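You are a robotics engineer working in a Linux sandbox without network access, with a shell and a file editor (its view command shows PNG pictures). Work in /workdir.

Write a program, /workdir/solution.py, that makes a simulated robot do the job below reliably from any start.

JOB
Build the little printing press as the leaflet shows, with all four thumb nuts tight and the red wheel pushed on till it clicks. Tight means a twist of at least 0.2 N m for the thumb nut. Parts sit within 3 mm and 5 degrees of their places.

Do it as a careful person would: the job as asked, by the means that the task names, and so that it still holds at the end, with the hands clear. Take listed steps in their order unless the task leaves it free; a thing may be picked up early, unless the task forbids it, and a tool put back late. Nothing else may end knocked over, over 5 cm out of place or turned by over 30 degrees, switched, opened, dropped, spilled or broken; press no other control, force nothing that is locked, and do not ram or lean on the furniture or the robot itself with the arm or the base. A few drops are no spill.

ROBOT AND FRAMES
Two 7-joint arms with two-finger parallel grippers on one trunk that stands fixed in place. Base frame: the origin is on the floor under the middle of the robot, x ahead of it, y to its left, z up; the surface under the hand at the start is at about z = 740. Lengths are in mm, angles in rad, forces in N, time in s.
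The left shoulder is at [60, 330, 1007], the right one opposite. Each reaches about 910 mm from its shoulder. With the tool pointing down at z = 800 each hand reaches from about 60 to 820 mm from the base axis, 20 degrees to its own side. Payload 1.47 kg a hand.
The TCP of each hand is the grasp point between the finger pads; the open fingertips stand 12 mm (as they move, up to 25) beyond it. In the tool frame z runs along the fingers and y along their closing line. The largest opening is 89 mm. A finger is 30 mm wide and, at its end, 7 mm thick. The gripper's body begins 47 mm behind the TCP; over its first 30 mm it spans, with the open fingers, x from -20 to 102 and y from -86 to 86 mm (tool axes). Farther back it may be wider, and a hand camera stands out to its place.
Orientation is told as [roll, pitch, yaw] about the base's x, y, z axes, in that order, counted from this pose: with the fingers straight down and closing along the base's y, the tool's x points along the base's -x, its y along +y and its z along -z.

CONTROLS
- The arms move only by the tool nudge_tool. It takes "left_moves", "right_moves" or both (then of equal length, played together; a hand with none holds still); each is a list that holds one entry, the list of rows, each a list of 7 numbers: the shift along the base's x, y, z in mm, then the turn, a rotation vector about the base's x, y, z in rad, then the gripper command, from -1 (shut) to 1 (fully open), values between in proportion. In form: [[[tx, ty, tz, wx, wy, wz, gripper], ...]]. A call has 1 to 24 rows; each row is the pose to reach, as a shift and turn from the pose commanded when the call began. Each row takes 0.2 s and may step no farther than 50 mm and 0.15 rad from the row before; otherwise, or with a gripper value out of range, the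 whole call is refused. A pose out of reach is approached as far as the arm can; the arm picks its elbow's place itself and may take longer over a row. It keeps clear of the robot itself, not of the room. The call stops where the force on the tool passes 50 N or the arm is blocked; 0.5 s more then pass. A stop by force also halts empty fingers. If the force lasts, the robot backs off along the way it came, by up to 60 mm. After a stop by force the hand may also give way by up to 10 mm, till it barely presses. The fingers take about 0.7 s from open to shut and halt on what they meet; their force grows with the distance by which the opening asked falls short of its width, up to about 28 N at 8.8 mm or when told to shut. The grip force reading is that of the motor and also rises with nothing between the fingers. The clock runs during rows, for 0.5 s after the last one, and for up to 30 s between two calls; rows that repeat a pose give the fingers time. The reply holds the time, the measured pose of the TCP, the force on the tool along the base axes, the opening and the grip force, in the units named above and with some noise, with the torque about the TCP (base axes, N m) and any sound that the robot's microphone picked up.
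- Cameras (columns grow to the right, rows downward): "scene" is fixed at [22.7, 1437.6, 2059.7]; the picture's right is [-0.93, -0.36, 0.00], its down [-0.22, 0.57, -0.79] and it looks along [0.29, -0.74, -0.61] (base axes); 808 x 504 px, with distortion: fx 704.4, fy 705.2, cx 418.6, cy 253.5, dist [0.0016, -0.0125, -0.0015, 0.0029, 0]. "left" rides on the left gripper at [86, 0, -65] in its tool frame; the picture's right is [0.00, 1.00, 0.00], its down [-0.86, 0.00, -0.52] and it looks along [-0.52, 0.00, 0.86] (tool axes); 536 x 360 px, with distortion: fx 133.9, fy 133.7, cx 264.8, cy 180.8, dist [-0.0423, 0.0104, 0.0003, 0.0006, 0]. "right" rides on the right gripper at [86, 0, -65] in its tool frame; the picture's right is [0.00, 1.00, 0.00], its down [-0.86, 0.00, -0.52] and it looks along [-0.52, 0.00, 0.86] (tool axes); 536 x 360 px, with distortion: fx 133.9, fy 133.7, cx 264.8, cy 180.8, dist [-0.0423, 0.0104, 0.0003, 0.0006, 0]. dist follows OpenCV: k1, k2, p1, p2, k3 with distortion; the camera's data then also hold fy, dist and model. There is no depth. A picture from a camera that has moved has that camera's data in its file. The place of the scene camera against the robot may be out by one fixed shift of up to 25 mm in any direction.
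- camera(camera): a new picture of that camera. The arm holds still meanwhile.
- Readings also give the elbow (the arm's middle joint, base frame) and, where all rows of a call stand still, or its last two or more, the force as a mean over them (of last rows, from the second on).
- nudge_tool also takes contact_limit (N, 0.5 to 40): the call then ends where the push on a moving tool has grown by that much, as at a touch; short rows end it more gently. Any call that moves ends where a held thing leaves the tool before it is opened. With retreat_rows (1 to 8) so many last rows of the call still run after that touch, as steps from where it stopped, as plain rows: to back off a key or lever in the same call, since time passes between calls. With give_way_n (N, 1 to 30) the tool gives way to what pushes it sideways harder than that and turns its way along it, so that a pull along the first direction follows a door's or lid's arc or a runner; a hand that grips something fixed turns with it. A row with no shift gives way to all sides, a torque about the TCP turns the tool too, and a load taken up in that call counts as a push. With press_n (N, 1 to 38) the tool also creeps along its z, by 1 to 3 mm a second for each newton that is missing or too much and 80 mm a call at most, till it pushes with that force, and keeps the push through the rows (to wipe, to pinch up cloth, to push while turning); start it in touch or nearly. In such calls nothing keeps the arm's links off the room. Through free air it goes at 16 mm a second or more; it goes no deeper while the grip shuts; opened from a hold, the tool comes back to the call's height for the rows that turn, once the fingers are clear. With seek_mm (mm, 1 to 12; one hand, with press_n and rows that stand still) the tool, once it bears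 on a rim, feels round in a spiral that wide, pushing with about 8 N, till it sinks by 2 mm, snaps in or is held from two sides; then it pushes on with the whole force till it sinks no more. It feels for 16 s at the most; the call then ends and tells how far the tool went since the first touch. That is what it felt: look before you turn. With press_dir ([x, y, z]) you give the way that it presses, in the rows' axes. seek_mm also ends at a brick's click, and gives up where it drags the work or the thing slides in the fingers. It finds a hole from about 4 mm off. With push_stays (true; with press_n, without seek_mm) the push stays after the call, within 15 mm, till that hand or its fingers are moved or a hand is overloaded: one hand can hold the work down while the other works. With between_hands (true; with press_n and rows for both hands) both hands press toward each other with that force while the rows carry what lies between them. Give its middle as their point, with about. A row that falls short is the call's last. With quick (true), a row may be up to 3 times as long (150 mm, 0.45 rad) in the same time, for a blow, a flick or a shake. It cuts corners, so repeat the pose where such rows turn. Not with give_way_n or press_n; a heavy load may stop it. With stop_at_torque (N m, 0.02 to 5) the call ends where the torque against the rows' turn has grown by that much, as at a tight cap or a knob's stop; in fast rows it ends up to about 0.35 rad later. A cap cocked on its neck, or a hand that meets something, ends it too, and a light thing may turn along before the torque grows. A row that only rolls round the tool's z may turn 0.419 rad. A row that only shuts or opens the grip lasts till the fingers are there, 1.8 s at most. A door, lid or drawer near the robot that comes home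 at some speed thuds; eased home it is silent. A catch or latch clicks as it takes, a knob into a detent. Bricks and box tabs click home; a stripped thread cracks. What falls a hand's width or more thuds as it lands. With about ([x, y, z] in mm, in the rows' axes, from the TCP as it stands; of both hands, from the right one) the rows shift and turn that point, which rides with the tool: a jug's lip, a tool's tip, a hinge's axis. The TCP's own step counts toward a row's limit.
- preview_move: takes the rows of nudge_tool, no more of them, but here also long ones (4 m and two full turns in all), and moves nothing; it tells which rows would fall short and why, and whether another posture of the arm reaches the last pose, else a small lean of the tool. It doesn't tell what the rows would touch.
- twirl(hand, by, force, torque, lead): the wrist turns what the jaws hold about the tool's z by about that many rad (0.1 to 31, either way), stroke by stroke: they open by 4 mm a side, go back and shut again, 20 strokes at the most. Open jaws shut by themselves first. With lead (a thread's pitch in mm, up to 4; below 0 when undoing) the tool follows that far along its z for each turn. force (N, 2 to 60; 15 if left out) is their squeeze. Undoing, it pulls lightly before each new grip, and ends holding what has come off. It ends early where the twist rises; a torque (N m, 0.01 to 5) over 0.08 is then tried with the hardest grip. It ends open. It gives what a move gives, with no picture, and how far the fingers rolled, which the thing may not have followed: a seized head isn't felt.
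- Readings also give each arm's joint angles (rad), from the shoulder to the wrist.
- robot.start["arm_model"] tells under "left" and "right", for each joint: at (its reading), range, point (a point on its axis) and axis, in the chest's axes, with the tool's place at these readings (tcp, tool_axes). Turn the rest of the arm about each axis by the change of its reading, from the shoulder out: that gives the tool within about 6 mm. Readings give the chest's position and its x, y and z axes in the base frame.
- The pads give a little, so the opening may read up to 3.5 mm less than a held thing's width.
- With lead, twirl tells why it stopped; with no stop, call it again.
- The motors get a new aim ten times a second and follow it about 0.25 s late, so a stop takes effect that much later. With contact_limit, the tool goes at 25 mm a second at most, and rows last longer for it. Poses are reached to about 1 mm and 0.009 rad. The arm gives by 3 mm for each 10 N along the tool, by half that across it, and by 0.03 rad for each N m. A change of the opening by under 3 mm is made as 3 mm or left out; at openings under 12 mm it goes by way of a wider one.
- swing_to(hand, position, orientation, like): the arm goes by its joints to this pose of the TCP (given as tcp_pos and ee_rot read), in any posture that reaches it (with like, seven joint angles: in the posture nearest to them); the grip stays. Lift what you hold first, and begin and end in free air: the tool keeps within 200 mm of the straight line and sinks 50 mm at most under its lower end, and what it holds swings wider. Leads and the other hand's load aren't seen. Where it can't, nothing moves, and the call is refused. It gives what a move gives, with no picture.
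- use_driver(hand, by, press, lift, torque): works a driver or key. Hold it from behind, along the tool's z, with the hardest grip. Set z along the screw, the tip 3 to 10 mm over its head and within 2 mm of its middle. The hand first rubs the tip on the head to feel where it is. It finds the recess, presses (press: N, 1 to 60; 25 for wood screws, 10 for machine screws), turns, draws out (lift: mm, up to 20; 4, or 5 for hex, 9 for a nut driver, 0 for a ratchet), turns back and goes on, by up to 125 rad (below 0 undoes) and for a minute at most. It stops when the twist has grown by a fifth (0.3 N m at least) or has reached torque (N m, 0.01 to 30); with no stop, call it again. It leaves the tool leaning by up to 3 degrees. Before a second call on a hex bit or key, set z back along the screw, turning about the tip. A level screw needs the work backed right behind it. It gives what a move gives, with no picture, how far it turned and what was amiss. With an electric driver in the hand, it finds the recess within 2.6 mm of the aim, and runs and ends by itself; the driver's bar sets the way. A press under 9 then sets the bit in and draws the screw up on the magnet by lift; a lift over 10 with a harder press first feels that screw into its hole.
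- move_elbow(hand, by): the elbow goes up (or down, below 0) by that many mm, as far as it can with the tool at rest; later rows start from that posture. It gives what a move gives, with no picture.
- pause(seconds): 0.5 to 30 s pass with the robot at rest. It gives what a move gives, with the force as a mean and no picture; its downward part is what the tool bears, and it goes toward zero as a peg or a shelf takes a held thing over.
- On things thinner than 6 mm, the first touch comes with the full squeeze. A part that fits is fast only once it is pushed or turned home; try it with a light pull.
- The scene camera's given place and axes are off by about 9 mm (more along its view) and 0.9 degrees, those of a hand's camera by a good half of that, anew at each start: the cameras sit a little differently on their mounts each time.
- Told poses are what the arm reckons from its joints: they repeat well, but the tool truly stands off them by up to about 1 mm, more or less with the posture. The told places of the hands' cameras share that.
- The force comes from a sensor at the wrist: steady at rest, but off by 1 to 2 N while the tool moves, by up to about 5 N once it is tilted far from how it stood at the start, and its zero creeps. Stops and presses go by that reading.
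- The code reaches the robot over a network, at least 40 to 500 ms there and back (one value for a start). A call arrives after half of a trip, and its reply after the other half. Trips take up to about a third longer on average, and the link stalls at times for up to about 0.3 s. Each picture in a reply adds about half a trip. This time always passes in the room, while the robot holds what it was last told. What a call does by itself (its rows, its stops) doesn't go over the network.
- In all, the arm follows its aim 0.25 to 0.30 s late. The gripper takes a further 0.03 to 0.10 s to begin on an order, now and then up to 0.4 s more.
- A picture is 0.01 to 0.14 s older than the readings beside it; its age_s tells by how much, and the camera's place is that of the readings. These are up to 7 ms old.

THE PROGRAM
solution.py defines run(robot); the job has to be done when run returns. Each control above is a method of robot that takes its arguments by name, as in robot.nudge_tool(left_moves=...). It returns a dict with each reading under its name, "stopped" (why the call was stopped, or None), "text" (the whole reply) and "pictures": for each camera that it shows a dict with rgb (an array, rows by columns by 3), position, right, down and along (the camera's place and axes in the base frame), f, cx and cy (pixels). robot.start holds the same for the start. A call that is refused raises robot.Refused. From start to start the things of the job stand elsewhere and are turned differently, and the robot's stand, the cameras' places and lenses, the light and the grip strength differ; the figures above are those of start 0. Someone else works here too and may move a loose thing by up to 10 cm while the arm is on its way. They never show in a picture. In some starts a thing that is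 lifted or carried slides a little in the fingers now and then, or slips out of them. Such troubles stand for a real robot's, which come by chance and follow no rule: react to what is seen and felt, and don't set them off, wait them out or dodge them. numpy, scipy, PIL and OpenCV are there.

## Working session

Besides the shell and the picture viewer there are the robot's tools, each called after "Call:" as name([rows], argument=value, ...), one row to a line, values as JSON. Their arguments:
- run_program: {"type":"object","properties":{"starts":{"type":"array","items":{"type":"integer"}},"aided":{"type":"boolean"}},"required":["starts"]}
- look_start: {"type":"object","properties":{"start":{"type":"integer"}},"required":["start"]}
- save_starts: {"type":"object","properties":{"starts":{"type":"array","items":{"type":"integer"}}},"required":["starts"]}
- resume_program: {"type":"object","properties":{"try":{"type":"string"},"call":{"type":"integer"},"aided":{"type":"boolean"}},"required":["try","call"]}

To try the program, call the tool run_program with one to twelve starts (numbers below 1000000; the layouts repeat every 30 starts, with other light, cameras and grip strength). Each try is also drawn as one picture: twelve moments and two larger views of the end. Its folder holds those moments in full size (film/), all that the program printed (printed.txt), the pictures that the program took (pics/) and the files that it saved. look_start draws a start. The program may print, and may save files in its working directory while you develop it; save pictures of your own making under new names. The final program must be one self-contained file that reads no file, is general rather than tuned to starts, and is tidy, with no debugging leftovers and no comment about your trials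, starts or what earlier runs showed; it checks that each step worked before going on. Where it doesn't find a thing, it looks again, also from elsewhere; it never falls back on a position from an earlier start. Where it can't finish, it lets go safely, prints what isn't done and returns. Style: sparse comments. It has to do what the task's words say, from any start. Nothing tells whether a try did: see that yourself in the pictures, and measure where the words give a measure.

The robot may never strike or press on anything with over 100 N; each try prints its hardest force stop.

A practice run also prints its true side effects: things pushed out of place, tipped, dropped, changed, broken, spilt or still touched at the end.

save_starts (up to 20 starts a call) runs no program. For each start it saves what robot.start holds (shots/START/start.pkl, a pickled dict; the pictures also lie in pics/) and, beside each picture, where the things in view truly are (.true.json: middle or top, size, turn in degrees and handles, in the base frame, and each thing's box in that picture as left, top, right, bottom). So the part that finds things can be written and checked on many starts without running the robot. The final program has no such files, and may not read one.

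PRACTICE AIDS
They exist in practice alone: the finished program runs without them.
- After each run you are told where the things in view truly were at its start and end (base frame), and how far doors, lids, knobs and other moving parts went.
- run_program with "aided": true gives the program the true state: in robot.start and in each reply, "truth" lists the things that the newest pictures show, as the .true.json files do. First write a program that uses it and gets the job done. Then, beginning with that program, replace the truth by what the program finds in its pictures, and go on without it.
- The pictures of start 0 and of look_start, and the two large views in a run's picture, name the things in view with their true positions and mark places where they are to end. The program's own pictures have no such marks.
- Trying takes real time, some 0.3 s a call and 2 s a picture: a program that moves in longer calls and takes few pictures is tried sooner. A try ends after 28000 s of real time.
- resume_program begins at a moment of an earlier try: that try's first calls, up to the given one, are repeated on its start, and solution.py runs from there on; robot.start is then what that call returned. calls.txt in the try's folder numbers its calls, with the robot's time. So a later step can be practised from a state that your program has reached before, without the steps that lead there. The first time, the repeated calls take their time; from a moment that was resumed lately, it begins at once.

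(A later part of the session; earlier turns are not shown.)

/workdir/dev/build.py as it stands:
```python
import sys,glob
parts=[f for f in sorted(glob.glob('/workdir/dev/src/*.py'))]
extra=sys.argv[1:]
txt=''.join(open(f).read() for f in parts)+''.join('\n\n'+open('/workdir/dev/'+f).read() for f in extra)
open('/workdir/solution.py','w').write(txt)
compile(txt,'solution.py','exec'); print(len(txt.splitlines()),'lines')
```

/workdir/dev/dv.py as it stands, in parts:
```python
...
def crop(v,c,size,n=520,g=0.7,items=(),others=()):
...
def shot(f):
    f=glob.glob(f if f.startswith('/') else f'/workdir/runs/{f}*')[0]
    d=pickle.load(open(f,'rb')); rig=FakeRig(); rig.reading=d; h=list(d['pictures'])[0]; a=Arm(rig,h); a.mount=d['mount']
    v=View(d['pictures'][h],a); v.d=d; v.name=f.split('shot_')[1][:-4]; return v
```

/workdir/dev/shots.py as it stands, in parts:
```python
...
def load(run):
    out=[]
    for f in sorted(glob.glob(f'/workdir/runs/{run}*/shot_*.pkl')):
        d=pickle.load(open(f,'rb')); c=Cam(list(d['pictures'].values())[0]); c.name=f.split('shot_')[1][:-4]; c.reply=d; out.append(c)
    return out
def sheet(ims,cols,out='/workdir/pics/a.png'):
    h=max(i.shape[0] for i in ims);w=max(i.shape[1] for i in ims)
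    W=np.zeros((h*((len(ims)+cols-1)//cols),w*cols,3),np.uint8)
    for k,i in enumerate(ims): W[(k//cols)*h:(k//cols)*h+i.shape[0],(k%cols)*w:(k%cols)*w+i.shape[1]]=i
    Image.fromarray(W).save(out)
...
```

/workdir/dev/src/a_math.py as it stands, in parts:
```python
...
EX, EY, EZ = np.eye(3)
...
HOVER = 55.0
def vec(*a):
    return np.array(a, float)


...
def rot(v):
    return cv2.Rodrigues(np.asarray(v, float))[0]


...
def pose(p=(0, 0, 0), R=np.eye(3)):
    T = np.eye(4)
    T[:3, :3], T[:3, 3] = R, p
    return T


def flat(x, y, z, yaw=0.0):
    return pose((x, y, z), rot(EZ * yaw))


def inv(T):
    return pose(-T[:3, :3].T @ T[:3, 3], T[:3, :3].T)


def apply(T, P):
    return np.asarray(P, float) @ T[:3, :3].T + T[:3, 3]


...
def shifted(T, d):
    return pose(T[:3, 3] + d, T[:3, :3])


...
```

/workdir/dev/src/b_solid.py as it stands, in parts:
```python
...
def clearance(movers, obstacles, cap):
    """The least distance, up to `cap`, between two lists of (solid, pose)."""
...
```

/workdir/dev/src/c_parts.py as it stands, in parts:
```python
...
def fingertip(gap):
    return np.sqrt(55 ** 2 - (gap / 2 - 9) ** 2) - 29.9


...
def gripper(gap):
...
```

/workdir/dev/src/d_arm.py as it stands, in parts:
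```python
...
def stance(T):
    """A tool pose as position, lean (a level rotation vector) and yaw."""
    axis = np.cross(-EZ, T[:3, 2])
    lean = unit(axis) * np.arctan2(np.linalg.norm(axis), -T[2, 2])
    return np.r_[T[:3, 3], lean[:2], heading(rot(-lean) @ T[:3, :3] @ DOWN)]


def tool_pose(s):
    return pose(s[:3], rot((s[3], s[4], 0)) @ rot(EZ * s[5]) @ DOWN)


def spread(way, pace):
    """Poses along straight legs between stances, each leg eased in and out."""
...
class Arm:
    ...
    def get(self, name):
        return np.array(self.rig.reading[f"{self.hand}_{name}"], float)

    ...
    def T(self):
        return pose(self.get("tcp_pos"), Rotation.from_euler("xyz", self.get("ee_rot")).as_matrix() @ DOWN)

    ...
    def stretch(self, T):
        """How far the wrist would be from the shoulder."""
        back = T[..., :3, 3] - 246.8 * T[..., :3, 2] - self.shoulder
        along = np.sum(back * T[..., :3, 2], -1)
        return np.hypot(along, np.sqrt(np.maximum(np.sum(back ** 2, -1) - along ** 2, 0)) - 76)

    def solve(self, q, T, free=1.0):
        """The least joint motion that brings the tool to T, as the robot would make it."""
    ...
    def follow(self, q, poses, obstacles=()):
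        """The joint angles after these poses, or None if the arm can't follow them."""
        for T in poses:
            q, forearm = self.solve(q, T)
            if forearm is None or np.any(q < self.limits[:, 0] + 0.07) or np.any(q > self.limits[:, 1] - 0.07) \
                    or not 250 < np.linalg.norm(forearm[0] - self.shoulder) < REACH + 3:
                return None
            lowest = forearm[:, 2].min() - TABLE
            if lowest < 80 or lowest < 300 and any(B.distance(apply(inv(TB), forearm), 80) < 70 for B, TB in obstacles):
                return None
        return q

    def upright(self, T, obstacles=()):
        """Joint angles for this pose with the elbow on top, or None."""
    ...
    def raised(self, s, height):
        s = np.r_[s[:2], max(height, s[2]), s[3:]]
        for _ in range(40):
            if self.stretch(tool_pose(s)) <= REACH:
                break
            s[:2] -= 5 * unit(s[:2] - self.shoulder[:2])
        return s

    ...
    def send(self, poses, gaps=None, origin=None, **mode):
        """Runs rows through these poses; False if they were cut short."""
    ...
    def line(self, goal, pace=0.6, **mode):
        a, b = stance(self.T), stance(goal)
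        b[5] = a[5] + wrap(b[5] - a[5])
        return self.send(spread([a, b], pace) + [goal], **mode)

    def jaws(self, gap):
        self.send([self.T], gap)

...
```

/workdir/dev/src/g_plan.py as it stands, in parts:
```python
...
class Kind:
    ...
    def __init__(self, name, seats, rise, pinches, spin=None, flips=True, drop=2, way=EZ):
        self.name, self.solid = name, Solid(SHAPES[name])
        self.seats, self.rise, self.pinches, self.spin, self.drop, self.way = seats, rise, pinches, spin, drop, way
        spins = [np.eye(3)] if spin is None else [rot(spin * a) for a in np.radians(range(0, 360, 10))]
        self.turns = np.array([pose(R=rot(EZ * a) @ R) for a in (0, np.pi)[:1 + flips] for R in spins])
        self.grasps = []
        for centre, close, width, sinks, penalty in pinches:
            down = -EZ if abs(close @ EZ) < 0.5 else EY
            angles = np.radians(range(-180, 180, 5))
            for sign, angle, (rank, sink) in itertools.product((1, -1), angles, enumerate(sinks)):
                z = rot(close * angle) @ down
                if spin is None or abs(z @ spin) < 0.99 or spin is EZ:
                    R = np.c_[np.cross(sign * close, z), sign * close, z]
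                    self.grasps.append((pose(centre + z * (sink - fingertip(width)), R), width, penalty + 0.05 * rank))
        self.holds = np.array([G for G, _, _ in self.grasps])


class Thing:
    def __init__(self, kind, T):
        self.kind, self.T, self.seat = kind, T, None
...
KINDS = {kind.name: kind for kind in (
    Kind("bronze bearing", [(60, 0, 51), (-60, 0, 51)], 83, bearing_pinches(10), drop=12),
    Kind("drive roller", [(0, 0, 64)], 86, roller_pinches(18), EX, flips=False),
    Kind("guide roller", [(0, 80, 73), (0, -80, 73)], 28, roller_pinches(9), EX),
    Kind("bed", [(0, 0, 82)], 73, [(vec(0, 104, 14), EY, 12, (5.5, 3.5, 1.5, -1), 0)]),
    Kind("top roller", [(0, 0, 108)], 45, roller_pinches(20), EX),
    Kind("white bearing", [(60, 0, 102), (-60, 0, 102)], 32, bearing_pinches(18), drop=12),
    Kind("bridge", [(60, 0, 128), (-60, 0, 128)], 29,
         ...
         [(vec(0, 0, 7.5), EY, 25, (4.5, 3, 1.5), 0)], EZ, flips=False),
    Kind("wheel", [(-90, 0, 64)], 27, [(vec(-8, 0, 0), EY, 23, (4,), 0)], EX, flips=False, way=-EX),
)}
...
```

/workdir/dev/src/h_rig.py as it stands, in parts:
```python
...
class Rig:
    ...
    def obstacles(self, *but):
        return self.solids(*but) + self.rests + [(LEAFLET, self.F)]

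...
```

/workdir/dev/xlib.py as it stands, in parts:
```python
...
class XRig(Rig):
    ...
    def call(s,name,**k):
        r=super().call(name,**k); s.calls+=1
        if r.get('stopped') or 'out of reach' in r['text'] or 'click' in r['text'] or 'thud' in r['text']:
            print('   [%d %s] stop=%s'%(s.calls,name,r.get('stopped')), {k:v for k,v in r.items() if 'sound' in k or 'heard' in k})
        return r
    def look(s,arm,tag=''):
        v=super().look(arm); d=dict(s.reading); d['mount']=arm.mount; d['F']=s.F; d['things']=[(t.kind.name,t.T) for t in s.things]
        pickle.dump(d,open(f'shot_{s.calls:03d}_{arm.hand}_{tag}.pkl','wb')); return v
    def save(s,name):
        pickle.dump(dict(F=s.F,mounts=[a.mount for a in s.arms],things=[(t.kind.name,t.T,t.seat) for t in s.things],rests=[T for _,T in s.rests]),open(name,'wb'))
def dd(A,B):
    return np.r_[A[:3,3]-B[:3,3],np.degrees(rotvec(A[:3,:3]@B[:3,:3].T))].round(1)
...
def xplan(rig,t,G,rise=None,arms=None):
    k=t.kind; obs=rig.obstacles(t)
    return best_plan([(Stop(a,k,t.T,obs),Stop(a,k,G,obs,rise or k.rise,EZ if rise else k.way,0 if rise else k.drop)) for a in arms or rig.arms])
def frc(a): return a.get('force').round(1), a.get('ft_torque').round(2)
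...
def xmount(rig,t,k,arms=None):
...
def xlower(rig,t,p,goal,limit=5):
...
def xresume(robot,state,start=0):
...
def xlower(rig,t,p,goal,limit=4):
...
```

```bash
cd /workdir/runs/013_start0; head -32 printed.txt | cut -c1-220; ls *.pkl | tr '\n' ' '; cd /workdir/dev; cat > t2.py <<'E'
from dv import *
ims=[]
for f in sorted(glob.glob('/workdir/runs/013_start0/shot_*')):
    if any(k in f for k in('placed','pushed')):
        v=shot(f); im=crop(v,apply(v.tool,(0,0,75)),150,480); cv2.putText(im,v.name,(5,20),0,.6,(255,0,0),2); ims.append(im)
sheet(ims[:8],4)
E
python t2.py
```

```text
bed 0 right drop 0 put [  0.  -0. 180.]
 hover 0.59 [-1.7  0.2 -1.6  0.1 -0.3 -0.6] [0.12 0.13 0.2 ]
 at True [ 0.1  0.8 -0.4 -0.1 -0.2 -0. ]
 gap 11.9 width 12 grip 28.2 (array([-0.2,  0.2,  0.1]), array([-0.04,  0.01,  0.03]))
 load [-0.2  0.2 -2.8] [-0.27 -0.04  0.  ] gap 11.9
 aim frame 0.71 [ 0.5 -1.8  0.6 -0.1  0.1  0.1] part 0.69 [ 1.37 -0.17  0.08] [-0.39 -0.05  0.23] +- [0.1  0.09 0.16] [0.08 0.11 0.06]
   [125 nudge_tool] stop=stopped in row 15 (right hand): the force on the tool changed by as much as was asked; the commanded pose now lies on the row's line, as far along as the tool got {}
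 lower [0. 0. 0.] False [ 0.4 -0.3 44.1  0.3 -0.2  0.3] [-0.3 -0.5  1.1] [ 0.1  -0.06  0.01]
   [128 nudge_tool] stop=stopped in row 4 (right hand): the force on the tool changed by as much as was asked; the commanded pose now lies on the row's line, as far along as the tool got {}
 lower [0.8 0.  0. ] False [ 1.4  0.2 44.4 -0.1  0.1 -0.2] [-0.4  0.4  1.5] [ 0.02 -0.04  0.04]
   [130 nudge_tool] stop=stopped in row 20 (right hand): the force on the tool changed by as much as was asked; the commanded pose now lies on the row's line, as far along as the tool got {}
 lower [-0.8  0.   0. ] False [-0.8  0.1  3.8 -0.1 -0.  -0.2] [-0.3 -0.1  0. ] [ 0.02 -0.04  0.01]
   [132 nudge_tool] stop=stopped in row 3 (right hand): the force on the tool changed by as much as was asked; the commanded pose now lies on the row's line, as far along as the tool got {}
 lower [1.6 0.  0. ] False [-0.1 -0.   4.3  0.2  0.1  0.4] [ 1.2  0.6 -0.3] [ 0.07 -0.06 -0.03]
   [134 nudge_tool] stop=stopped in row 5 (right hand): the force on the tool changed by as much as was asked; the commanded pose now lies on the row's line, as far along as the tool got {}
 lower [-1.6  0.   0. ] False [-0.8 -0.6  3.9  0.1 -0.  -0.5] [ 1.8 -0.7  0. ] [ 0.01 -0.02 -0.08]
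   [136 nudge_tool] stop=stopped in row 3 (right hand): the force on the tool changed by as much as was asked; the commanded pose now lies on the row's line, as far along as the tool got {}
 lower [2.4 0.  0. ] False [-0.5 -0.   3.7 -0.2  0.5 -0. ] [ 5.9  1.6 -0.9] [ 0.02 -0.16  0.08]
 lower [-2.4  0.   0. ] True [-1.8 -0.3 -1.1  0.2 -0.1  0. ] [0.7 0.4 0.7] [ 0.1   0.   -0.19]
 placed 0.64 [-1.9 -0.4 -3.2  0.8 -0.4 -0.4] [0.24 0.12 0.45] truth [([649.0, -102.0, 833.0], -90.0, 0, [822.0, 844.0])] t 306.9 call 141
top roller 0 left drop 0 put [ -10.   -5. -180.]
 hover 0.73 [ 0.  -0.3 -0.2  0.  -0.  -0.3] [0.18 0.09 0.26]
 at True [-0.4  0.6 -0.3 -0.1  0.2  0.1]
 gap 40.1 width 40 grip 28.0 (array([1.1, 0.1, 0.2]), array([-0.09,  0.1 ,  0.02]))
 load [ 0.   0.2 -3.9] [-0.02  0.01 -0.01] gap 40.1
 aim frame 0.72 [ 0.7 -0.2  0.1 -0.  -0.1 -0.1] part 0.69 [-0.4   0.51 -0.01] [-0.01 -0.5   0.08] +- [0.16 0.07 0.23] [0.23 0.31 0.09]
   [152 nudge_tool] stop=stopped in row 22 (left hand): the force on the tool changed by as much as was asked; the commanded pose now lies on the row's line, as far along as the tool got {}
 lower [0. 0. 0.] False [-0.4  0.   0.1  0.1  0.6 -0.1] [0.5 0.1 2.2] [ 0.02  0.1  -0.01]
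 placed 0.44 [-0.6  1.7 -0.7 -0.1  0.1  0.1] [0.29 0.13 0.5 ] truth [([650.0, -98.0, 848.0], -90.0, 90, [824.0, 873.0])] t 337.5 call 155
white bearing 0 right drop 12 put [ 5. -0. 90.]
 hover 0.04 [ 1.7  2.2 -0.   0.   0.   0.4] [0.77 0.76 0.4 ]
 at True [ 0.3 -0.5  0.1 -0.3 -0.1 -0.1]
shot_117_right_hover.pkl shot_123_right_aim.pkl shot_126_right_blocked.pkl shot_141_right_placed.pkl shot_144_left_hover.pkl shot_150_left_aim.pkl shot_155_left_placed.pkl shot_158_right_hover.pkl shot_164_right_aim.pkl shot_169_right_placed.pkl shot_173_right_pushed.pkl shot_176_right_hover.pkl shot_184_right_aim.pkl shot_189_right_placed.pkl shot_193_right_pushed.pkl shot_195_right_hover.pkl shot_202_right_aim.pkl shot_207_right_placed.pkl shot_209_right_hover.pkl shot_216_right_aim.pkl shot_221_right_placed.pkl state_141.pkl state_155.pkl state_173.pkl state_193.pkl state_207.pkl state_221.pkl 
```

View /workdir/pics/a.png

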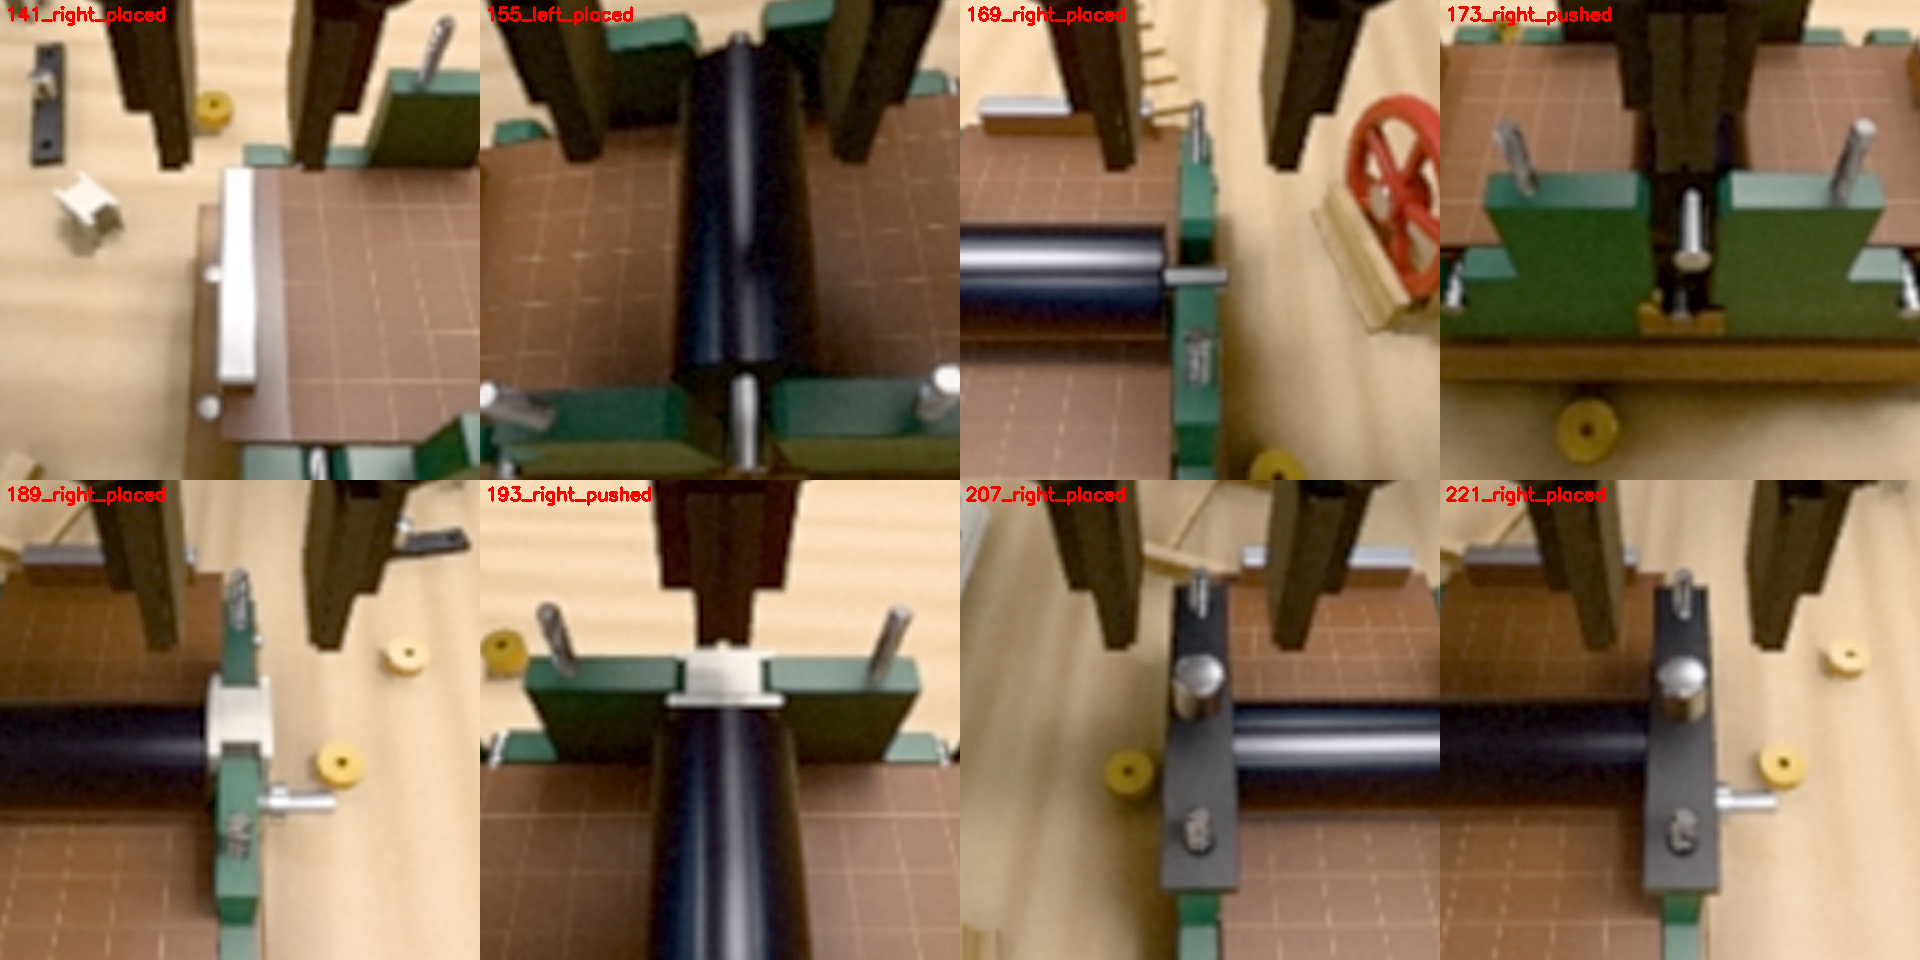

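```bash
cd /workdir/dev; export OMP_NUM_THREADS=1 OPENBLAS_NUM_THREADS=1; tail -2 ../runs/013_start0/calls.txt; head -2 ../runs/013_start0/calls.txt; sed -i 's/(60, 0, 102), (-60, 0, 102)/(60, 0, 100), (-60, 0, 100)/; s/32, bearing_pinches(18), drop=12/34, bearing_pinches(18), drop=14/' src/g_plan.py
cat > x3.py <<'E'
def nuts(rig): return [(x['centre'],x['yaw'],x['tilt'],x['foot_top_z']) for x in rig.reading.get('truth',[]) if x['name']=='thumb nut' and x['centre'][2]>800]
def run(robot):
    rig=xresume(robot,'/workdir/runs/013_start0/state_221.pkl')
    kind=KINDS['thumb nut']; k=3
    t=min([t for t in rig.things if t.kind is kind and t.seat is None],key=lambda t:t.T[0,3])
    p,goal=xmount(rig,t,k,arms=[rig.arms[1]]); a=p.arm
    tool=goal@inv(t.hold); top=shifted(tool,EZ*p.rise); a.send([top,top]); rig.save(f'state_{rig.calls}.pkl')
    ok=a.line(tool,0.03,contact_limit=4); print('lower',ok,dd(a.T,tool),frc(a)); rig.look(a,'on'); print(nuts(rig),rig.calls)
    for i in range(3):
        r=rig.call('twirl',hand='right',by=6.3,lead=1.0,torque=0.3); print(r['text'].split('chest axes')[-1][60:], dd(a.T,tool),a.gap,r['time_s']); 
        if i==0: print(r['text'])
        rig.look(a,'twirl'); print(nuts(rig),rig.calls)
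E
python build.py xlib.py x3.py
```

```text
220 473.6 s nudge_tool
221 473.8 s camera
1 2.4 s swing_to
2 5.3 s swing_to
901 lines
```

Call:
resume_program(try="013_start0", call=221, aided=true)

```text
start 0: the program ran to its end; ended at 583 s after 18 calls; force stops 0; side effects: none; picture: runs/014_start0/film.png
truly, at the start (base frame, mm): bronze bearing middle [452.0, -98.0, 750.0], turned 0.0 degrees; white bearing middle [373.0, -361.0, 753.0], turned -21.0 degrees; black bridge middle [473.0, -328.0, 753.0], turned -170.0 degrees; bronze bearing middle [805.0, -234.0, 750.0], turned -43.0 degrees; white bearing middle [567.0, -285.0, 753.0], turned 48.0 degrees; black bridge middle [497.0, -472.0, 753.0], turned -180.0 degrees; drive roller middle [652.0, 123.0, 766.0], turned -74.0 degrees; dark top roller middle [645.0, 199.0, 768.0], turned -74.0 degrees; orange guide roller middle [626.0, 263.0, 757.0], turned -74.0 degrees; orange guide roller middle [613.0, 311.0, 757.0], turned -74.0 degrees; brown press bed middle [711.0, -419.0, 767.0], turned -85.0 degrees; thumb nut middle [485.0, -220.0, 747.0], turned 1.0 degrees; thumb nut middle [533.0, -144.0, 747.0], turned 125.0 degrees; thumb nut middle [781.0, 279.0, 747.0], turned -135.0 degrees; red hand wheel middle [816.0, -12.0, 798.0], turned -76.0 degrees
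truly, at the end (base frame, mm): bronze bearing middle [710.0, -100.0, 801.0], turned -90.0 degrees; white bearing middle [416.0, -416.0, 753.0], turned -24.0 degrees; black bridge middle [710.0, -99.0, 881.0], turned -90.0 degrees; bronze bearing middle [590.0, -100.0, 801.0], turned 90.0 degrees; white bearing middle [590.0, -100.0, 853.0], turned -89.0 degrees; black bridge middle [591.0, -99.0, 881.0], turned -90.0 degrees; drive roller middle [635.0, -100.0, 804.0], turned -90.0 degrees; dark top roller middle [651.0, -99.0, 848.0], turned -89.0 degrees; orange guide roller middle [649.0, -180.0, 813.0], turned 90.0 degrees; orange guide roller middle [650.0, -20.0, 813.0], turned -90.0 degrees; brown press bed middle [650.0, -102.0, 833.0], turned -90.0 degrees; thumb nut middle [590.0, -142.0, 886.0], turned -42.0 degrees; thumb nut middle [533.0, -144.0, 747.0], turned 125.0 degrees; thumb nut middle [781.0, 279.0, 747.0], turned -135.0 degrees; red hand wheel middle [816.0, -12.0, 798.0], turned -76.0 degrees; wheel rest middle [815.0, -13.0, 755.0], turned -76.0 degrees
thumb nut 3 right drop 0 put [ 0. -0. 50.]
 hover 0.65 [-0.4 -0.5 -0.1 -0.   0.  -0.3] [0.17 0.32 0.39]
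 at True [ 0.2 -0.2  0.8  0.  -0.   0. ]
 gap 24.8 width 25 grip 27.9 (array([-0.1, -0.1, -0.2]), array([ 0.  , -0.02, -0.01]))
 load [-0.1  0.2 -0.8] [-0.03 -0.01  0.  ] gap 24.8
 aim frame 0.63 [ 0.6 -0.3 -0.4 -0.  -0.1 -0. ] part 0.52 [-0.69  0.07  0.02] [ 0.    0.67 -0.  ] +- [0.69 0.22 0.59] [0.23 0.99 0.23]
   [232 nudge_tool] stop=stopped in row 13 (right hand): the force on the tool changed by as much as was asked; the commanded pose now lies on the row's line, as far along as the tool got {}
lower False [0.3 0.5 5.9 0.1 0.  0.1] (array([0.1, 0.4, 0.7]), array([-0.05, -0.02, -0.01]))
[([590.0, -142.0, 889.0], -40.0, 0, [882.0, 897.0])] 233
s rolled: 6.283
strokes: 3 [ 0.5  0.9  4.7 -0.2 -0.1 -0. ] 38.1 526.9
time_s: 526.9
left_tcp_pos: [360.0, 469.8, 1029.5]
left_ee_rot: [-0.005, 0.0, 1.571]
left_force: [0.4, 0.5, 0.5]
left_mean force: [0.37, 0.39, 0.4]
left_ft_torque: [-0.07, 0.05, 0.0]
left_finger_gap: 49.6
left_gripper_force: 0.0
left_joint angles: [-0.48, -0.51, 0.033, 2.337, 0.019, 1.309, -2.026]
left_elbow: [-24.9, 283.8, 1287.9]
right_tcp_pos: [589.7, -141.8, 912.1]
right_ee_rot: [-0.005, -0.011, 0.871]
right_force: [-0.2, 0.2, 0.1]
right_mean force: [-0.32, 0.16, 0.12]
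right_ft_torque: [-0.03, -0.04, -0.01]
right_finger_gap: 38.1
right_gripper_force: 0.0
right_joint angles: [0.339, 0.346, 0.002, 1.758, 0.0, 1.026, 2.611]
right_elbow: [200.1, -279.9, 1264.8]
chest position: [0.1, 0.1, 1006.9]
chest axes: [[1.0, 0.0, 0.0], [0.0, 1.0, 0.0], [0.0, 0.0, 1.0]]
fingers rolled: 6.283
strokes: 3
[([590.0, -142.0, 888.0], -40.0, 0, [881.0, 896.0])] 235
s rolled: 6.301
strokes: 3 [ 0.3  0.6  3.4 -0.5 -0.2 -1.2] 38.1 554.7
[([590.0, -142.0, 887.0], -41.0, 0, [880.0, 895.0])] 237
s rolled: 6.301
strokes: 3 [ 0.5  1.3  2.5 -0.9 -0.1 -2.2] 38.1 582.7
[([590.0, -142.0, 886.0], -42.0, 0, [879.0, 894.0])] 239
```

```bash
cd /workdir/dev; export OMP_NUM_THREADS=1 OPENBLAS_NUM_THREADS=1; ls ../runs/014_start0/state*; cp ../runs/014_start0/state_231.pkl /workdir/dev/state_239.pkl
cat > x4.py <<'E'
def nuts(rig): return [(x['centre'],x['yaw'],x['tilt'],x['foot_top_z']) for x in rig.reading.get('truth',[]) if x['name']=='thumb nut' and x['centre'][2]>800]
def about(T,c,a,dz=0): return pose(c+EZ*dz)@pose(R=rot(EZ*a))@pose(-c)@T
def run(robot):
    rig=xresume(robot,'/workdir/dev/state_239.pkl'); a=rig.arms[1]
    kind=KINDS['thumb nut']
    t=min([t for t in rig.things if t.kind is kind and t.seat is None],key=lambda t:t.T[0,3]); t.seat=3; t.T=rig.F@flat(-60,-42,136)
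    G=tool_pose(vec(589.8,-142.3,a.T[2,3],0,0,0.87)); a.line(G)
    r=rig.call('twirl',hand='right',by=31,lead=1.0,torque=0.25); print(r['text'].split('chest axes')[-1][60:],r['stopped'],dd(a.T,G),r['time_s'])
    rig.look(a,'twirl'); print(nuts(rig),rig.calls)
    G=tool_pose(vec(589.8,-142.3,a.T[2,3],0,0,1.57)); a.line(G); a.jaws(0); c=G[:3,3].copy(); f0=frc(a); print(f0,a.gap)
    for i in range(1,16):
        ang=0.04*i if i<10 else 0.36+0.12*(i-9); T=about(G,c,-ang); a.send([T]*3); print(round(ang,2),frc(a)[1][2],frc(a)[0],a.gap,end=' | ')
        if 'crack' in rig.reading['text']: print('CRACK',rig.reading['text'][-200:])
    a.jaws(36); rig.look(a,'twirl'); print(nuts(rig),rig.calls)
    a.line(shifted(a.T,40*EZ))
    t=[t for t in rig.things if t.kind is kind and t.seat is None and 500<t.T[0,3]<600][0]
    p,goal=xmount(rig,t,0,arms=[a]) if 0 else (None,None)
    rig.save(f'state_{rig.calls}.pkl')
E
python build.py xlib.py x4.py
```

```text
../runs/014_start0/state_231.pkl
907 lines
```

Call:
resume_program(try="014_start0", call=239, aided=true)

```text
start 0: the program ran to its end; ended at 674 s after 23 calls; force stops 0; side effects: none; picture: runs/015_start0/film.png
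truly, at the start (base frame, mm): bronze bearing middle [452.0, -98.0, 750.0], turned 0.0 degrees; white bearing middle [373.0, -361.0, 753.0], turned -21.0 degrees; black bridge middle [473.0, -328.0, 753.0], turned -170.0 degrees; bronze bearing middle [805.0, -234.0, 750.0], turned -43.0 degrees; white bearing middle [567.0, -285.0, 753.0], turned 48.0 degrees; black bridge middle [497.0, -472.0, 753.0], turned -180.0 degrees; drive roller middle [652.0, 123.0, 766.0], turned -74.0 degrees; dark top roller middle [645.0, 199.0, 768.0], turned -74.0 degrees; orange guide roller middle [626.0, 263.0, 757.0], turned -74.0 degrees; orange guide roller middle [613.0, 311.0, 757.0], turned -74.0 degrees; brown press bed middle [711.0, -419.0, 767.0], turned -85.0 degrees; thumb nut middle [485.0, -220.0, 747.0], turned 1.0 degrees; thumb nut middle [533.0, -144.0, 747.0], turned 125.0 degrees; thumb nut middle [781.0, 279.0, 747.0], turned -135.0 degrees; red hand wheel middle [816.0, -12.0, 798.0], turned -76.0 degrees
truly, at the end (base frame, mm): white bearing middle [416.0, -416.0, 753.0], turned -24.0 degrees; black bridge middle [710.0, -99.0, 881.0], turned -90.0 degrees; bronze bearing middle [590.0, -100.0, 801.0], turned 90.0 degrees; white bearing middle [590.0, -100.0, 853.0], turned -89.0 degrees; black bridge middle [591.0, -99.0, 881.0], turned -90.0 degrees; drive roller middle [635.0, -100.0, 804.0], turned -90.0 degrees; dark top roller middle [651.0, -99.0, 848.0], turned -89.0 degrees; orange guide roller middle [649.0, -180.0, 813.0], turned 90.0 degrees; orange guide roller middle [650.0, -20.0, 813.0], turned -90.0 degrees; brown press bed middle [650.0, -102.0, 833.0], turned -90.0 degrees; thumb nut middle [590.0, -142.0, 884.0], turned 66.0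 degrees; thumb nut middle [533.0, -144.0, 747.0], turned 125.0 degrees; thumb nut middle [781.0, 279.0, 747.0], turned -135.0 degrees; red hand wheel middle [816.0, -12.0, 798.0], turned -76.0 degrees; wheel rest middle [815.0, -13.0, 755.0], turned -76.0 degrees; bed rest middle [718.0, -367.0, 748.0], turned -112.0 degrees
s rolled: 15.882
strokes: 6 None [  0.3   1.   -1.6  -0.5  -0.2 -10.3] 645.2
[([590.0, -142.0, 884.0], 129.0, 0, [876.0, 891.0])] 242
(array([ 2.9, -0.1,  0.4]), array([ 0.06,  0.  , -0.01])) 24.8
0.04 0.0 [ 3.5 -0.5  0.1] 24.8 | 0.08 0.01 [3.9 0.  0.3] 24.8 | 0.12 0.0 [ 4.5 -1.   0.2] 24.8 | 0.16 0.01 [ 4.  -1.2  0.1] 24.8 | 0.2 0.01 [ 3.4 -2.5 -0.2] 24.8 | 0.24 0.01 [ 3.4 -2.7  0.1] 24.8 | 0.28 0.0 [ 3.8 -3.3  0.3] 24.8 | 0.32 0.01 [ 3.9 -3.1 -0.3] 24.8 | 0.36 0.02 [ 4.2 -2.7 -0.2] 24.8 | 0.48 0.0 [ 5.  -4.3  0.5] 24.8 | 0.6 0.01 [ 2.4 -5.1 -0.4] 24.8 | 0.72 0.01 [ 2.8 -5.2  0.2] 24.8 | 0.84 0.01 [ 2.  -3.5  0.2] 24.8 | 0.96 0.01 [ 0.3 -4.7  0.9] 24.8 | 1.08 0.01 [-0.1 -4.4  0.8] 24.8 | [([590.0, -142.0, 884.0], 66.0, 0, [876.0, 891.0])] 261
```

```bash
cd /workdir/dev; export OMP_NUM_THREADS=1 OPENBLAS_NUM_THREADS=1; ls ../runs/015_start0/state*
cat > x5.py <<'E'
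def nuts(rig): return [(x['centre'],x['yaw'],x['tilt'],x['foot_top_z']) for x in rig.reading.get('truth',[]) if x['name']=='thumb nut' and x['centre'][2]>800]
def about(T,c,a,dz=0): return pose(c+EZ*dz)@pose(R=rot(EZ*a))@pose(-c)@T
def run(robot):
    rig=xresume(robot,'/workdir/runs/015_start0/state_262.pkl'); a=rig.arms[1]
    G=tool_pose(vec(590.3,-142.0,906,0,0,2.6)); a.line(shifted(G,30*EZ)); a.line(G); c=G[:3,3].copy()
    for s in range(3):
        a.line(G); a.jaws(0); print(frc(a))
        N=[about(G,c,-0.05*i) for i in range(1,47)]
        ok=a.send(N,stop_at_torque=0.05); print(ok,rig.reading['stopped'],dd(a.T,G),frc(a))
        if not ok: break
        a.jaws(36)
    G=a.T
    for i in range(1,19):
        ang=0.03*i if i<11 else 0.3+0.1*(i-10); T=about(G,c,-ang); a.send([T]*3); print(round(ang,2),frc(a)[1][2],frc(a)[0][2],end=' | ')
        if 'crack' in rig.reading['text']: print('CRACK',rig.reading['text'][-200:])
        if i==10: rig.look(a,'twirl'); print(nuts(rig),rig.calls)
    a.jaws(36); rig.look(a,'twirl'); print(nuts(rig),rig.calls)
    a.line(shifted(a.T,40*EZ))
    t=[t for t in rig.things if t.kind.name=='wheel'][0]
    p,goal=xmount(rig,t,0); a=p.arm; rig.save(f'state_{rig.calls}.pkl')
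    tool=xlower(rig,t,p,goal); rig.look(a,'wheel'); print([x for x in rig.reading['truth'] if 'hand wheel' in x['name'] or 'drive' in x['name']],rig.calls)
    T0=a.T
    for i in range(1,16):
        a.send([shifted(T0,EX*i)]*3); print(i,dd(a.T,tool)[:3],frc(a)[0],frc(a)[1][1])
        if 'click' in rig.reading['text']: print(rig.reading['text'][-200:],[k for k in rig.reading]); break
        if abs(frc(a)[0][0])>42: break
    rig.look(a,'wheel'); print([x for x in rig.reading['truth'] if 'hand wheel' in x['name'] or 'drive' in x['name']],rig.calls)
E
python build.py xlib.py x5.py
```

```text
../runs/015_start0/state_262.pkl
916 lines
```

Call:
resume_program(try="015_start0", call=262, aided=true)

```text
start 0: the program crashed; ended at 723 s after 29 calls; force stops 0; side effects: none; picture: runs/016_start0/film.png
truly, at the start (base frame, mm): bronze bearing middle [452.0, -98.0, 750.0], turned 0.0 degrees; white bearing middle [373.0, -361.0, 753.0], turned -21.0 degrees; black bridge middle [473.0, -328.0, 753.0], turned -170.0 degrees; bronze bearing middle [805.0, -234.0, 750.0], turned -43.0 degrees; white bearing middle [567.0, -285.0, 753.0], turned 48.0 degrees; black bridge middle [497.0, -472.0, 753.0], turned -180.0 degrees; drive roller middle [652.0, 123.0, 766.0], turned -74.0 degrees; dark top roller middle [645.0, 199.0, 768.0], turned -74.0 degrees; orange guide roller middle [626.0, 263.0, 757.0], turned -74.0 degrees; orange guide roller middle [613.0, 311.0, 757.0], turned -74.0 degrees; brown press bed middle [711.0, -419.0, 767.0], turned -85.0 degrees; thumb nut middle [485.0, -220.0, 747.0], turned 1.0 degrees; thumb nut middle [533.0, -144.0, 747.0], turned 125.0 degrees; thumb nut middle [781.0, 279.0, 747.0], turned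 -135.0 degrees; red hand wheel middle [816.0, -12.0, 798.0], turned -76.0 degrees
truly, at the end (base frame, mm): white bearing middle [416.0, -416.0, 753.0], turned -24.0 degrees; black bridge middle [710.0, -99.0, 881.0], turned -90.0 degrees; bronze bearing middle [590.0, -100.0, 801.0], turned 90.0 degrees; white bearing middle [590.0, -100.0, 853.0], turned -89.0 degrees; black bridge middle [591.0, -99.0, 881.0], turned -90.0 degrees; drive roller middle [635.0, -100.0, 804.0], turned -90.0 degrees; dark top roller middle [651.0, -99.0, 848.0], turned -89.0 degrees; orange guide roller middle [649.0, -180.0, 813.0], turned 90.0 degrees; orange guide roller middle [650.0, -20.0, 813.0], turned -90.0 degrees; brown press bed middle [650.0, -102.0, 833.0], turned -90.0 degrees; thumb nut middle [590.0, -142.0, 883.0], turned -44.0 degrees; thumb nut middle [533.0, -144.0, 747.0], turned 125.0 degrees; thumb nut middle [781.0, 279.0, 747.0], turned -135.0 degrees; red hand wheel middle [816.0, -12.0, 798.0], turned -76.0 degrees; wheel rest middle [815.0, -13.0, 755.0], turned -76.0 degrees; bed rest middle [718.0, -367.0, 748.0], turned -112.0 degrees
(array([-0.2,  1.8,  0.4]), array([-0.01,  0.07, -0.01]))
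   [269 nudge_tool] stop=stopped in row 10 (right hand): the torque grew by the amount asked; the commanded pose is now the measured one {}
False stopped in row 10 (right hand): the torque grew by the amount asked; the commanded pose is now the measured one [ -0.4   0.   -0.3   0.1   0.3 -90.6] (array([-0.6,  0.8, -0.3]), array([ 0.13,  0.04, -0.04]))
0.03 -0.07 0.1 | 0.06 -0.01 1.5 | 0.09 -0.05 0.1 | 0.12 -0.07 0.3 | 0.15 -0.05 0.7 | 0.18 0.04 0.7 | 0.21 0.05 0.2 | 0.24 0.11 1.1 | 0.27 0.14 0.0 | 0.3 0.07 1.0 | [([590.0, -142.0, 883.0], -27.0, 0, [876.0, 891.0])] 280
0.4 0.19 0.1 | 0.5 0.3 0.2 | 0.6 0.44 0.7 | 0.7 0.23 0.4 | 0.8 0.24 0.5 | 0.9 0.27 0.1 | 1.0 0.13 0.1 | 1.1 0.08 0.0 | [([590.0, -142.0, 883.0], -44.0, 0, [876.0, 891.0])] 290
wheel 0 right drop 0 put [  0. -30. 180.]
Traceback (most recent call last):
  File "solution.py", line 909, in run
    p,goal=xmount(rig,t,0); a=p.arm; rig.save(f'state_{rig.calls}.pkl')
           ~~~~~~^^^^^^^^^
  File "solution.py", line 840, in xmount
    xtake(rig,t,p); a=p.arm
    ~~~~~^^^^^^^^^
  File "solution.py", line 814, in xtake
    rig.travel(a,tool@flat(0,0,-HOVER),p.gap); v=rig.look(a,'hover'); f0=frc(a)
    ~~~~~~~~~~^^^^^^^^^^^^^^^^^^^^^^^^^^^^^^^
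  File "solution.py", line 765, in travel
    raise Trouble("there is no free way")
<run_path>.Trouble: there is no free way
```

```bash
cd /workdir/dev; export OMP_NUM_THREADS=1 OPENBLAS_NUM_THREADS=1; cat > t3.py <<'E'
from dv import *
exec(open('xlib.py').read())
d=pickle.load(open(glob.glob('/workdir/runs/016_start0/shot_290*')[0],'rb'))
class R: start=d
rig=xresume(R,'/workdir/runs/015_start0/state_262.pkl'); a=rig.arms[1]
t=[t for t in rig.things if t.kind.name=='wheel'][0]
p=xplan(rig,t,rig.F@flat(*t.kind.seats[0])); tool=t.T@p.turn@p.hold; goal=tool@flat(0,0,-HOVER)
print(stance(tool),stance(goal),a.upright(goal),a.stretch(tool),a.stretch(goal),p.gap)
there=tool_pose(a.raised(stance(goal),1030)); print(stance(there),a.upright(there))
body=[(gripper(47)[0],np.eye(4))]; obs=rig.obstacles()
for T in spread([stance(there),stance(goal)],0.35)+[tool]: print(T[:3,3],[round(clearance([(body[0][0],T)],[o],14),1) for o in obs if clearance([(body[0][0],T)],[o],14)<14])
E
python t3.py
```

```text
[796.67 -10.4  815.12  -0.18  -0.59  -2.8 ] [766.04  -1.24 859.88  -0.18  -0.59  -2.8 ] [ 0.53  0.96  0.    1.08 -0.66  0.76  0.6 ] 629.7273201323794 608.5213103055538 47
[ 766.04   -1.24 1030.     -0.18   -0.59   -2.8 ] [ 0.55  0.89  0.    0.74 -0.5   1.12  0.35]
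[ 766.04   -1.24 1022.27] []
[ 766.04   -1.24 1006.8 ] []
[766.04  -1.24 991.34] []
[766.04  -1.24 975.87] []
[766.04  -1.24 960.41] []
[766.04  -1.24 944.94] []
[766.04  -1.24 929.48] []
[766.04  -1.24 914.01] []
[766.04  -1.24 898.55] []
[766.04  -1.24 883.08] []
[766.04  -1.24 867.62] []
[766.04  -1.24 859.88] [np.float64(11.4)]
[796.67 -10.4  815.12] [np.float64(8.8), np.float64(10.3), np.float64(11.4), np.float64(-2.9), np.float64(7.7)]
```

```bash
cd /workdir/dev; export OMP_NUM_THREADS=1 OPENBLAS_NUM_THREADS=1; cat > t4.py <<'E'
exec(open('t3.py').read().split("print(stance(tool)")[0])
print(a.q,stance(a.T),a.upright(a.T),a.limits.T)
for f in ('015_start0/shot_242','015_start0/shot_261','016_start0/shot_280'):
    v=shot(f); print(v.arm.q,stance(v.tool))
print(d['text'])
E
python t4.py
```

```text
[ 1.3   0.82 -1.3   1.69  0.83  1.29  3.06] [ 591.6  -142.5   906.      0.     -0.     -0.09] [ 0.34  0.36  0.    1.75  0.    1.03 -2.72] [[-3.05 -2.02 -3.05 -0.05 -3.05 -1.66 -3.05]
 [ 3.05  2.06  3.05  3.16  3.05  3.11  3.05]]
[ 0.53  0.37 -0.22  1.75  0.08  1.04  2.74] [ 590.1  -141.3   908.3    -0.01   -0.      0.69]
[ 0.55  0.36 -0.25  1.75  0.1   1.04  2.92] [ 589.3  -142.1   908.2     0.     -0.      0.49]
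[ 0.55  0.37 -0.24  1.75  0.11  1.03  2.69] [ 590.   -141.8   905.7     0.01    0.      0.72]
taken
```

```bash
cd /workdir/dev; export OMP_NUM_THREADS=1 OPENBLAS_NUM_THREADS=1; python - <<'E'
def sub(p,*pairs):
    s=open(p).read()
    for a,b in pairs:
        assert a in s,a
        s=s.replace(a,b)
    open(p,'w').write(s)
open('sub.py','w').write('''def sub(p,*pairs):
    p='/workdir/dev/'+p; s=open(p).read()
    for a,b in pairs:
        assert s.count(a)==1,(s.count(a),a)
        s=s.replace(a,b)
    open(p,'w').write(s)
''')
sub('src/d_arm.py',('''        for T in poses:
            q, forearm = self.solve(q, T)
            if forearm is None or np.any(q < self.limits[:, 0] + 0.07) or np.any(q > self.limits[:, 1] - 0.07) \\
                    or not 250''','''        low, high = np.minimum(self.limits[:, 0] + 0.07, self.q - 0.1), np.maximum(self.limits[:, 1] - 0.07, self.q + 0.1)
        for T in poses:
            q, forearm = self.solve(q, T)
            if forearm is None or np.any(q < low) or np.any(q > high) \\
                    or not 250'''))
sub('src/g_plan.py',('''                if spin is None or abs(z @ spin) < 0.99 or spin is EZ:
                    R = np.c_[np.cross(sign * close, z), sign * close, z]
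                    self.grasps.append((pose(centre + z * (sink - fingertip(width)), R), width, penalty + 0.05 * rank))
''','''                R = np.c_[np.cross(sign * close, z), sign * close, z]
                if name == "wheel":
                    if z[0] > 0.1 and z[2] < -0.1:
                        self.grasps.append((pose(centre - 15 * np.cross(z, EY) - z * fingertip(width), R), width, abs(angle + 0.7)))
                    continue
                self.grasps.append((pose(centre + z * (sink - fingertip(width)), R), width, penalty + 0.05 * rank))
'''),("(vec(-8, 0, 0), EY, 23, (4,), 0)","(vec(-5.8, 0, -0.7), EY, 23, (0,), 0)"))
E
cat > x6.py <<'E'
def run(robot):
    rig=xresume(robot,'/workdir/runs/015_start0/state_262.pkl'); a=rig.arms[1]; rig.calls=291
    t=[t for t in rig.things if t.kind.name=='wheel'][0]
    tr=lambda:print([(x['centre'],x['yaw'],x['tilt']) for x in rig.reading['truth'] if 'hand wheel' in x['name'] or 'drive' in x['name']],rig.calls)
    p,goal=xmount(rig,t,0); a=p.arm; rig.save(f'state_{rig.calls}.pkl'); tr()
    tool=xlower(rig,t,p,goal); rig.look(a,'wheel'); tr()
    T0=a.T
    for i in range(1,16):
        a.send([shifted(T0,EX*i)]*3); print(i,dd(a.T,tool)[:3],frc(a)[0],frc(a)[1][1])
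        if 'click' in rig.reading['text']: print(rig.reading['text'][-200:],[k for k in rig.reading]); break
        if abs(frc(a)[0][0])>42: break
    rig.look(a,'wheel'); tr()
    a.jaws(36); a.line(a.T@flat(0,0,-40)); rig.look(a,'wheel'); tr()
E
cat > t4.py <<'E'
exec(open('t3.py').read().split("print(stance(tool)")[0])
print(stance(tool),stance(p.goal@p.hold),clearance([(gripper(26)[0],tool)],[(t.kind.solid,t.T)],9), apply(p.hold,[(15,0,25),(-15,0,25)]))
E
python t4.py; python build.py xlib.py x6.py
```

```text
[785.76 -14.02 812.71  -0.21  -0.51  -2.82] [529.64 -99.56 819.64   0.    -0.44   3.14] 1.3793298307899704 [[ -5.82   0.    -0.66]
 [-33.01   0.   -13.34]]
906 lines
```

Call:
resume_program(try="016_start0", call=291, aided=true)

```text
start 0: the program ran to its end; ended at 801 s after 53 calls; force stops 0; side effects: press wheel is still touched; picture: runs/017_start0/film.png
truly, at the start (base frame, mm): bronze bearing middle [452.0, -98.0, 750.0], turned 0.0 degrees; white bearing middle [373.0, -361.0, 753.0], turned -21.0 degrees; black bridge middle [473.0, -328.0, 753.0], turned -170.0 degrees; bronze bearing middle [805.0, -234.0, 750.0], turned -43.0 degrees; white bearing middle [567.0, -285.0, 753.0], turned 48.0 degrees; black bridge middle [497.0, -472.0, 753.0], turned -180.0 degrees; drive roller middle [652.0, 123.0, 766.0], turned -74.0 degrees; dark top roller middle [645.0, 199.0, 768.0], turned -74.0 degrees; orange guide roller middle [626.0, 263.0, 757.0], turned -74.0 degrees; orange guide roller middle [613.0, 311.0, 757.0], turned -74.0 degrees; brown press bed middle [711.0, -419.0, 767.0], turned -85.0 degrees; thumb nut middle [485.0, -220.0, 747.0], turned 1.0 degrees; thumb nut middle [533.0, -144.0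, 747.0], turned 125.0 degrees; thumb nut middle [781.0, 279.0, 747.0], turned -135.0 degrees; red hand wheel middle [816.0, -12.0, 798.0], turned -76.0 degrees
truly, at the end (base frame, mm): white bearing middle [416.0, -416.0, 753.0], turned -24.0 degrees; black bridge middle [710.0, -99.0, 881.0], turned -90.0 degrees; black bridge middle [591.0, -99.0, 881.0], turned -90.0 degrees; drive roller middle [637.0, -100.0, 805.0], turned -90.0 degrees; dark top roller middle [653.0, -99.0, 849.0], turned -89.0 degrees; brown press bed middle [651.0, -106.0, 834.0], turned -90.0 degrees; thumb nut middle [590.0, -142.0, 883.0], turned -44.0 degrees; thumb nut middle [533.0, -144.0, 747.0], turned 125.0 degrees; thumb nut middle [781.0, 279.0, 747.0], turned -135.0 degrees; red hand wheel middle [561.0, -100.0, 806.0], turned -91.0 degrees; wheel rest middle [815.0, -13.0, 755.0], turned -76.0 degrees; bed rest middle [718.0, -367.0, 748.0], turned -112.0 degrees; roller rest middle [641.0, 213.0, 748.0], turned -74.0 degrees; leaflet middle [972.0, -158.0, 873.0], turned -92.0 degrees
ine, as far along as the tool got {}
 lower [0.   1.19 0.18] False [-1.5  1.3 -0.7 -0.1  0.2 -0.2] [-0.6  0.   0.7] [ 0.02 -0.02 -0.01]
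   [319 nudge_tool] stop=stopped in row 5 (right hand): the force on the tool changed by as much as was asked; the commanded pose now lies on the row's line, as far along as the tool got {}
 lower [ 0.   -1.29  1.78] False [-1.8 -0.6 -0.5  0.   0.4  0.2] [-0.5 -1.3  0.8] [-0.04 -0.04 -0.09]
   [321 nudge_tool] stop=stopped in row 5 (right hand): the force on the tool changed by as much as was asked; the commanded pose now lies on the row's line, as far along as the tool got {}
 lower [-0.   -2.19 -0.23] False [-1.9 -0.6 -0.6 -0.1  0.2  0.3] [-2.3 -3.5  3.9] [-0.06 -0.11 -0.1 ]
   [323 nudge_tool] stop=stopped in row 3 (right hand): the force on the tool changed by as much as was asked; the commanded pose now lies on the row's line, as far along as the tool got {}
 lower [-0.   -0.89 -2.01] False [-3.3 -0.8 -1.3  0.2 -0.1  0.2] [-0.1 -0.9 -0.1] [0.06 0.04 0.  ]
   [325 nudge_tool] stop=stopped in row 4 (right hand): the force on the tool changed by as much as was asked; the commanded pose now lies on the row's line, as far along as the tool got {}
 lower [ 0.    1.29 -1.78] False [-3.5  0.7 -1.3 -0.2  0.2 -0.3] [-0.7  0.2 -1.4] [0.   0.04 0.01]
   [327 nudge_tool] stop=stopped in row 4 (right hand): the force on the tool changed by as much as was asked; the commanded pose now lies on the row's line, as far along as the tool got {}
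 lower [0.   2.19 0.23] False [-3.9  1.2 -1.   0.   0.2 -0.1] [-0.2  0.8 -0.5] [0.06 0.1  0.07]
   [329 nudge_tool] stop=stopped in row 5 (right hand): the force on the tool changed by as much as was asked; the commanded pose now lies on the row's line, as far along as the tool got {}
 lower [0.   0.89 2.01] False [-3.4  1.2 -0.4 -0.1  0.5  0.2] [-0.8  1.3  3.7] [ 0.   -0.07  0.04]
[([637.0, -100.0, 804.0], -90.0, 90), ([558.0, -99.0, 804.0], -90.0, 89)] 330
1 [-2.7  1.1 -0.2] [-0.7 -1.5 -2. ] 0.05
2 [-1.6  1.3 -0.5] [-2.6 -1.9 -1.1] -0.03
3 [-1.5  1.2 -0.4] [-3.  -1.  -1.8] 0.02
4 [-1.4  1.3 -0.4] [-7.1 -2.4 -0.2] 0.07
5 [-1.3  1.2 -0.7] [-14.3  -3.6   2.8] 0.19
6 [ 0.2  1.3 -1. ] [-18.1  -4.1   3.9] 0.21
7 [ 1.1  1.1 -1.1] [-22.9  -4.2   4.4] 0.26
8 [ 1.3  1.2 -1.3] [-27.6  -6.4   4.8] 0.3
9 [ 2.5  0.9 -1.3] [-34.6  -6.7   7. ] 0.42
10 [ 2.6  0.9 -1.4] [-43.5  -9.5  10. ] 0.53
[([561.0, -99.0, 804.0], -90.0, 90)] 341
[([637.0, -100.0, 805.0], -90.0, 89), ([561.0, -100.0, 806.0], -91.0, 89)] 344
```

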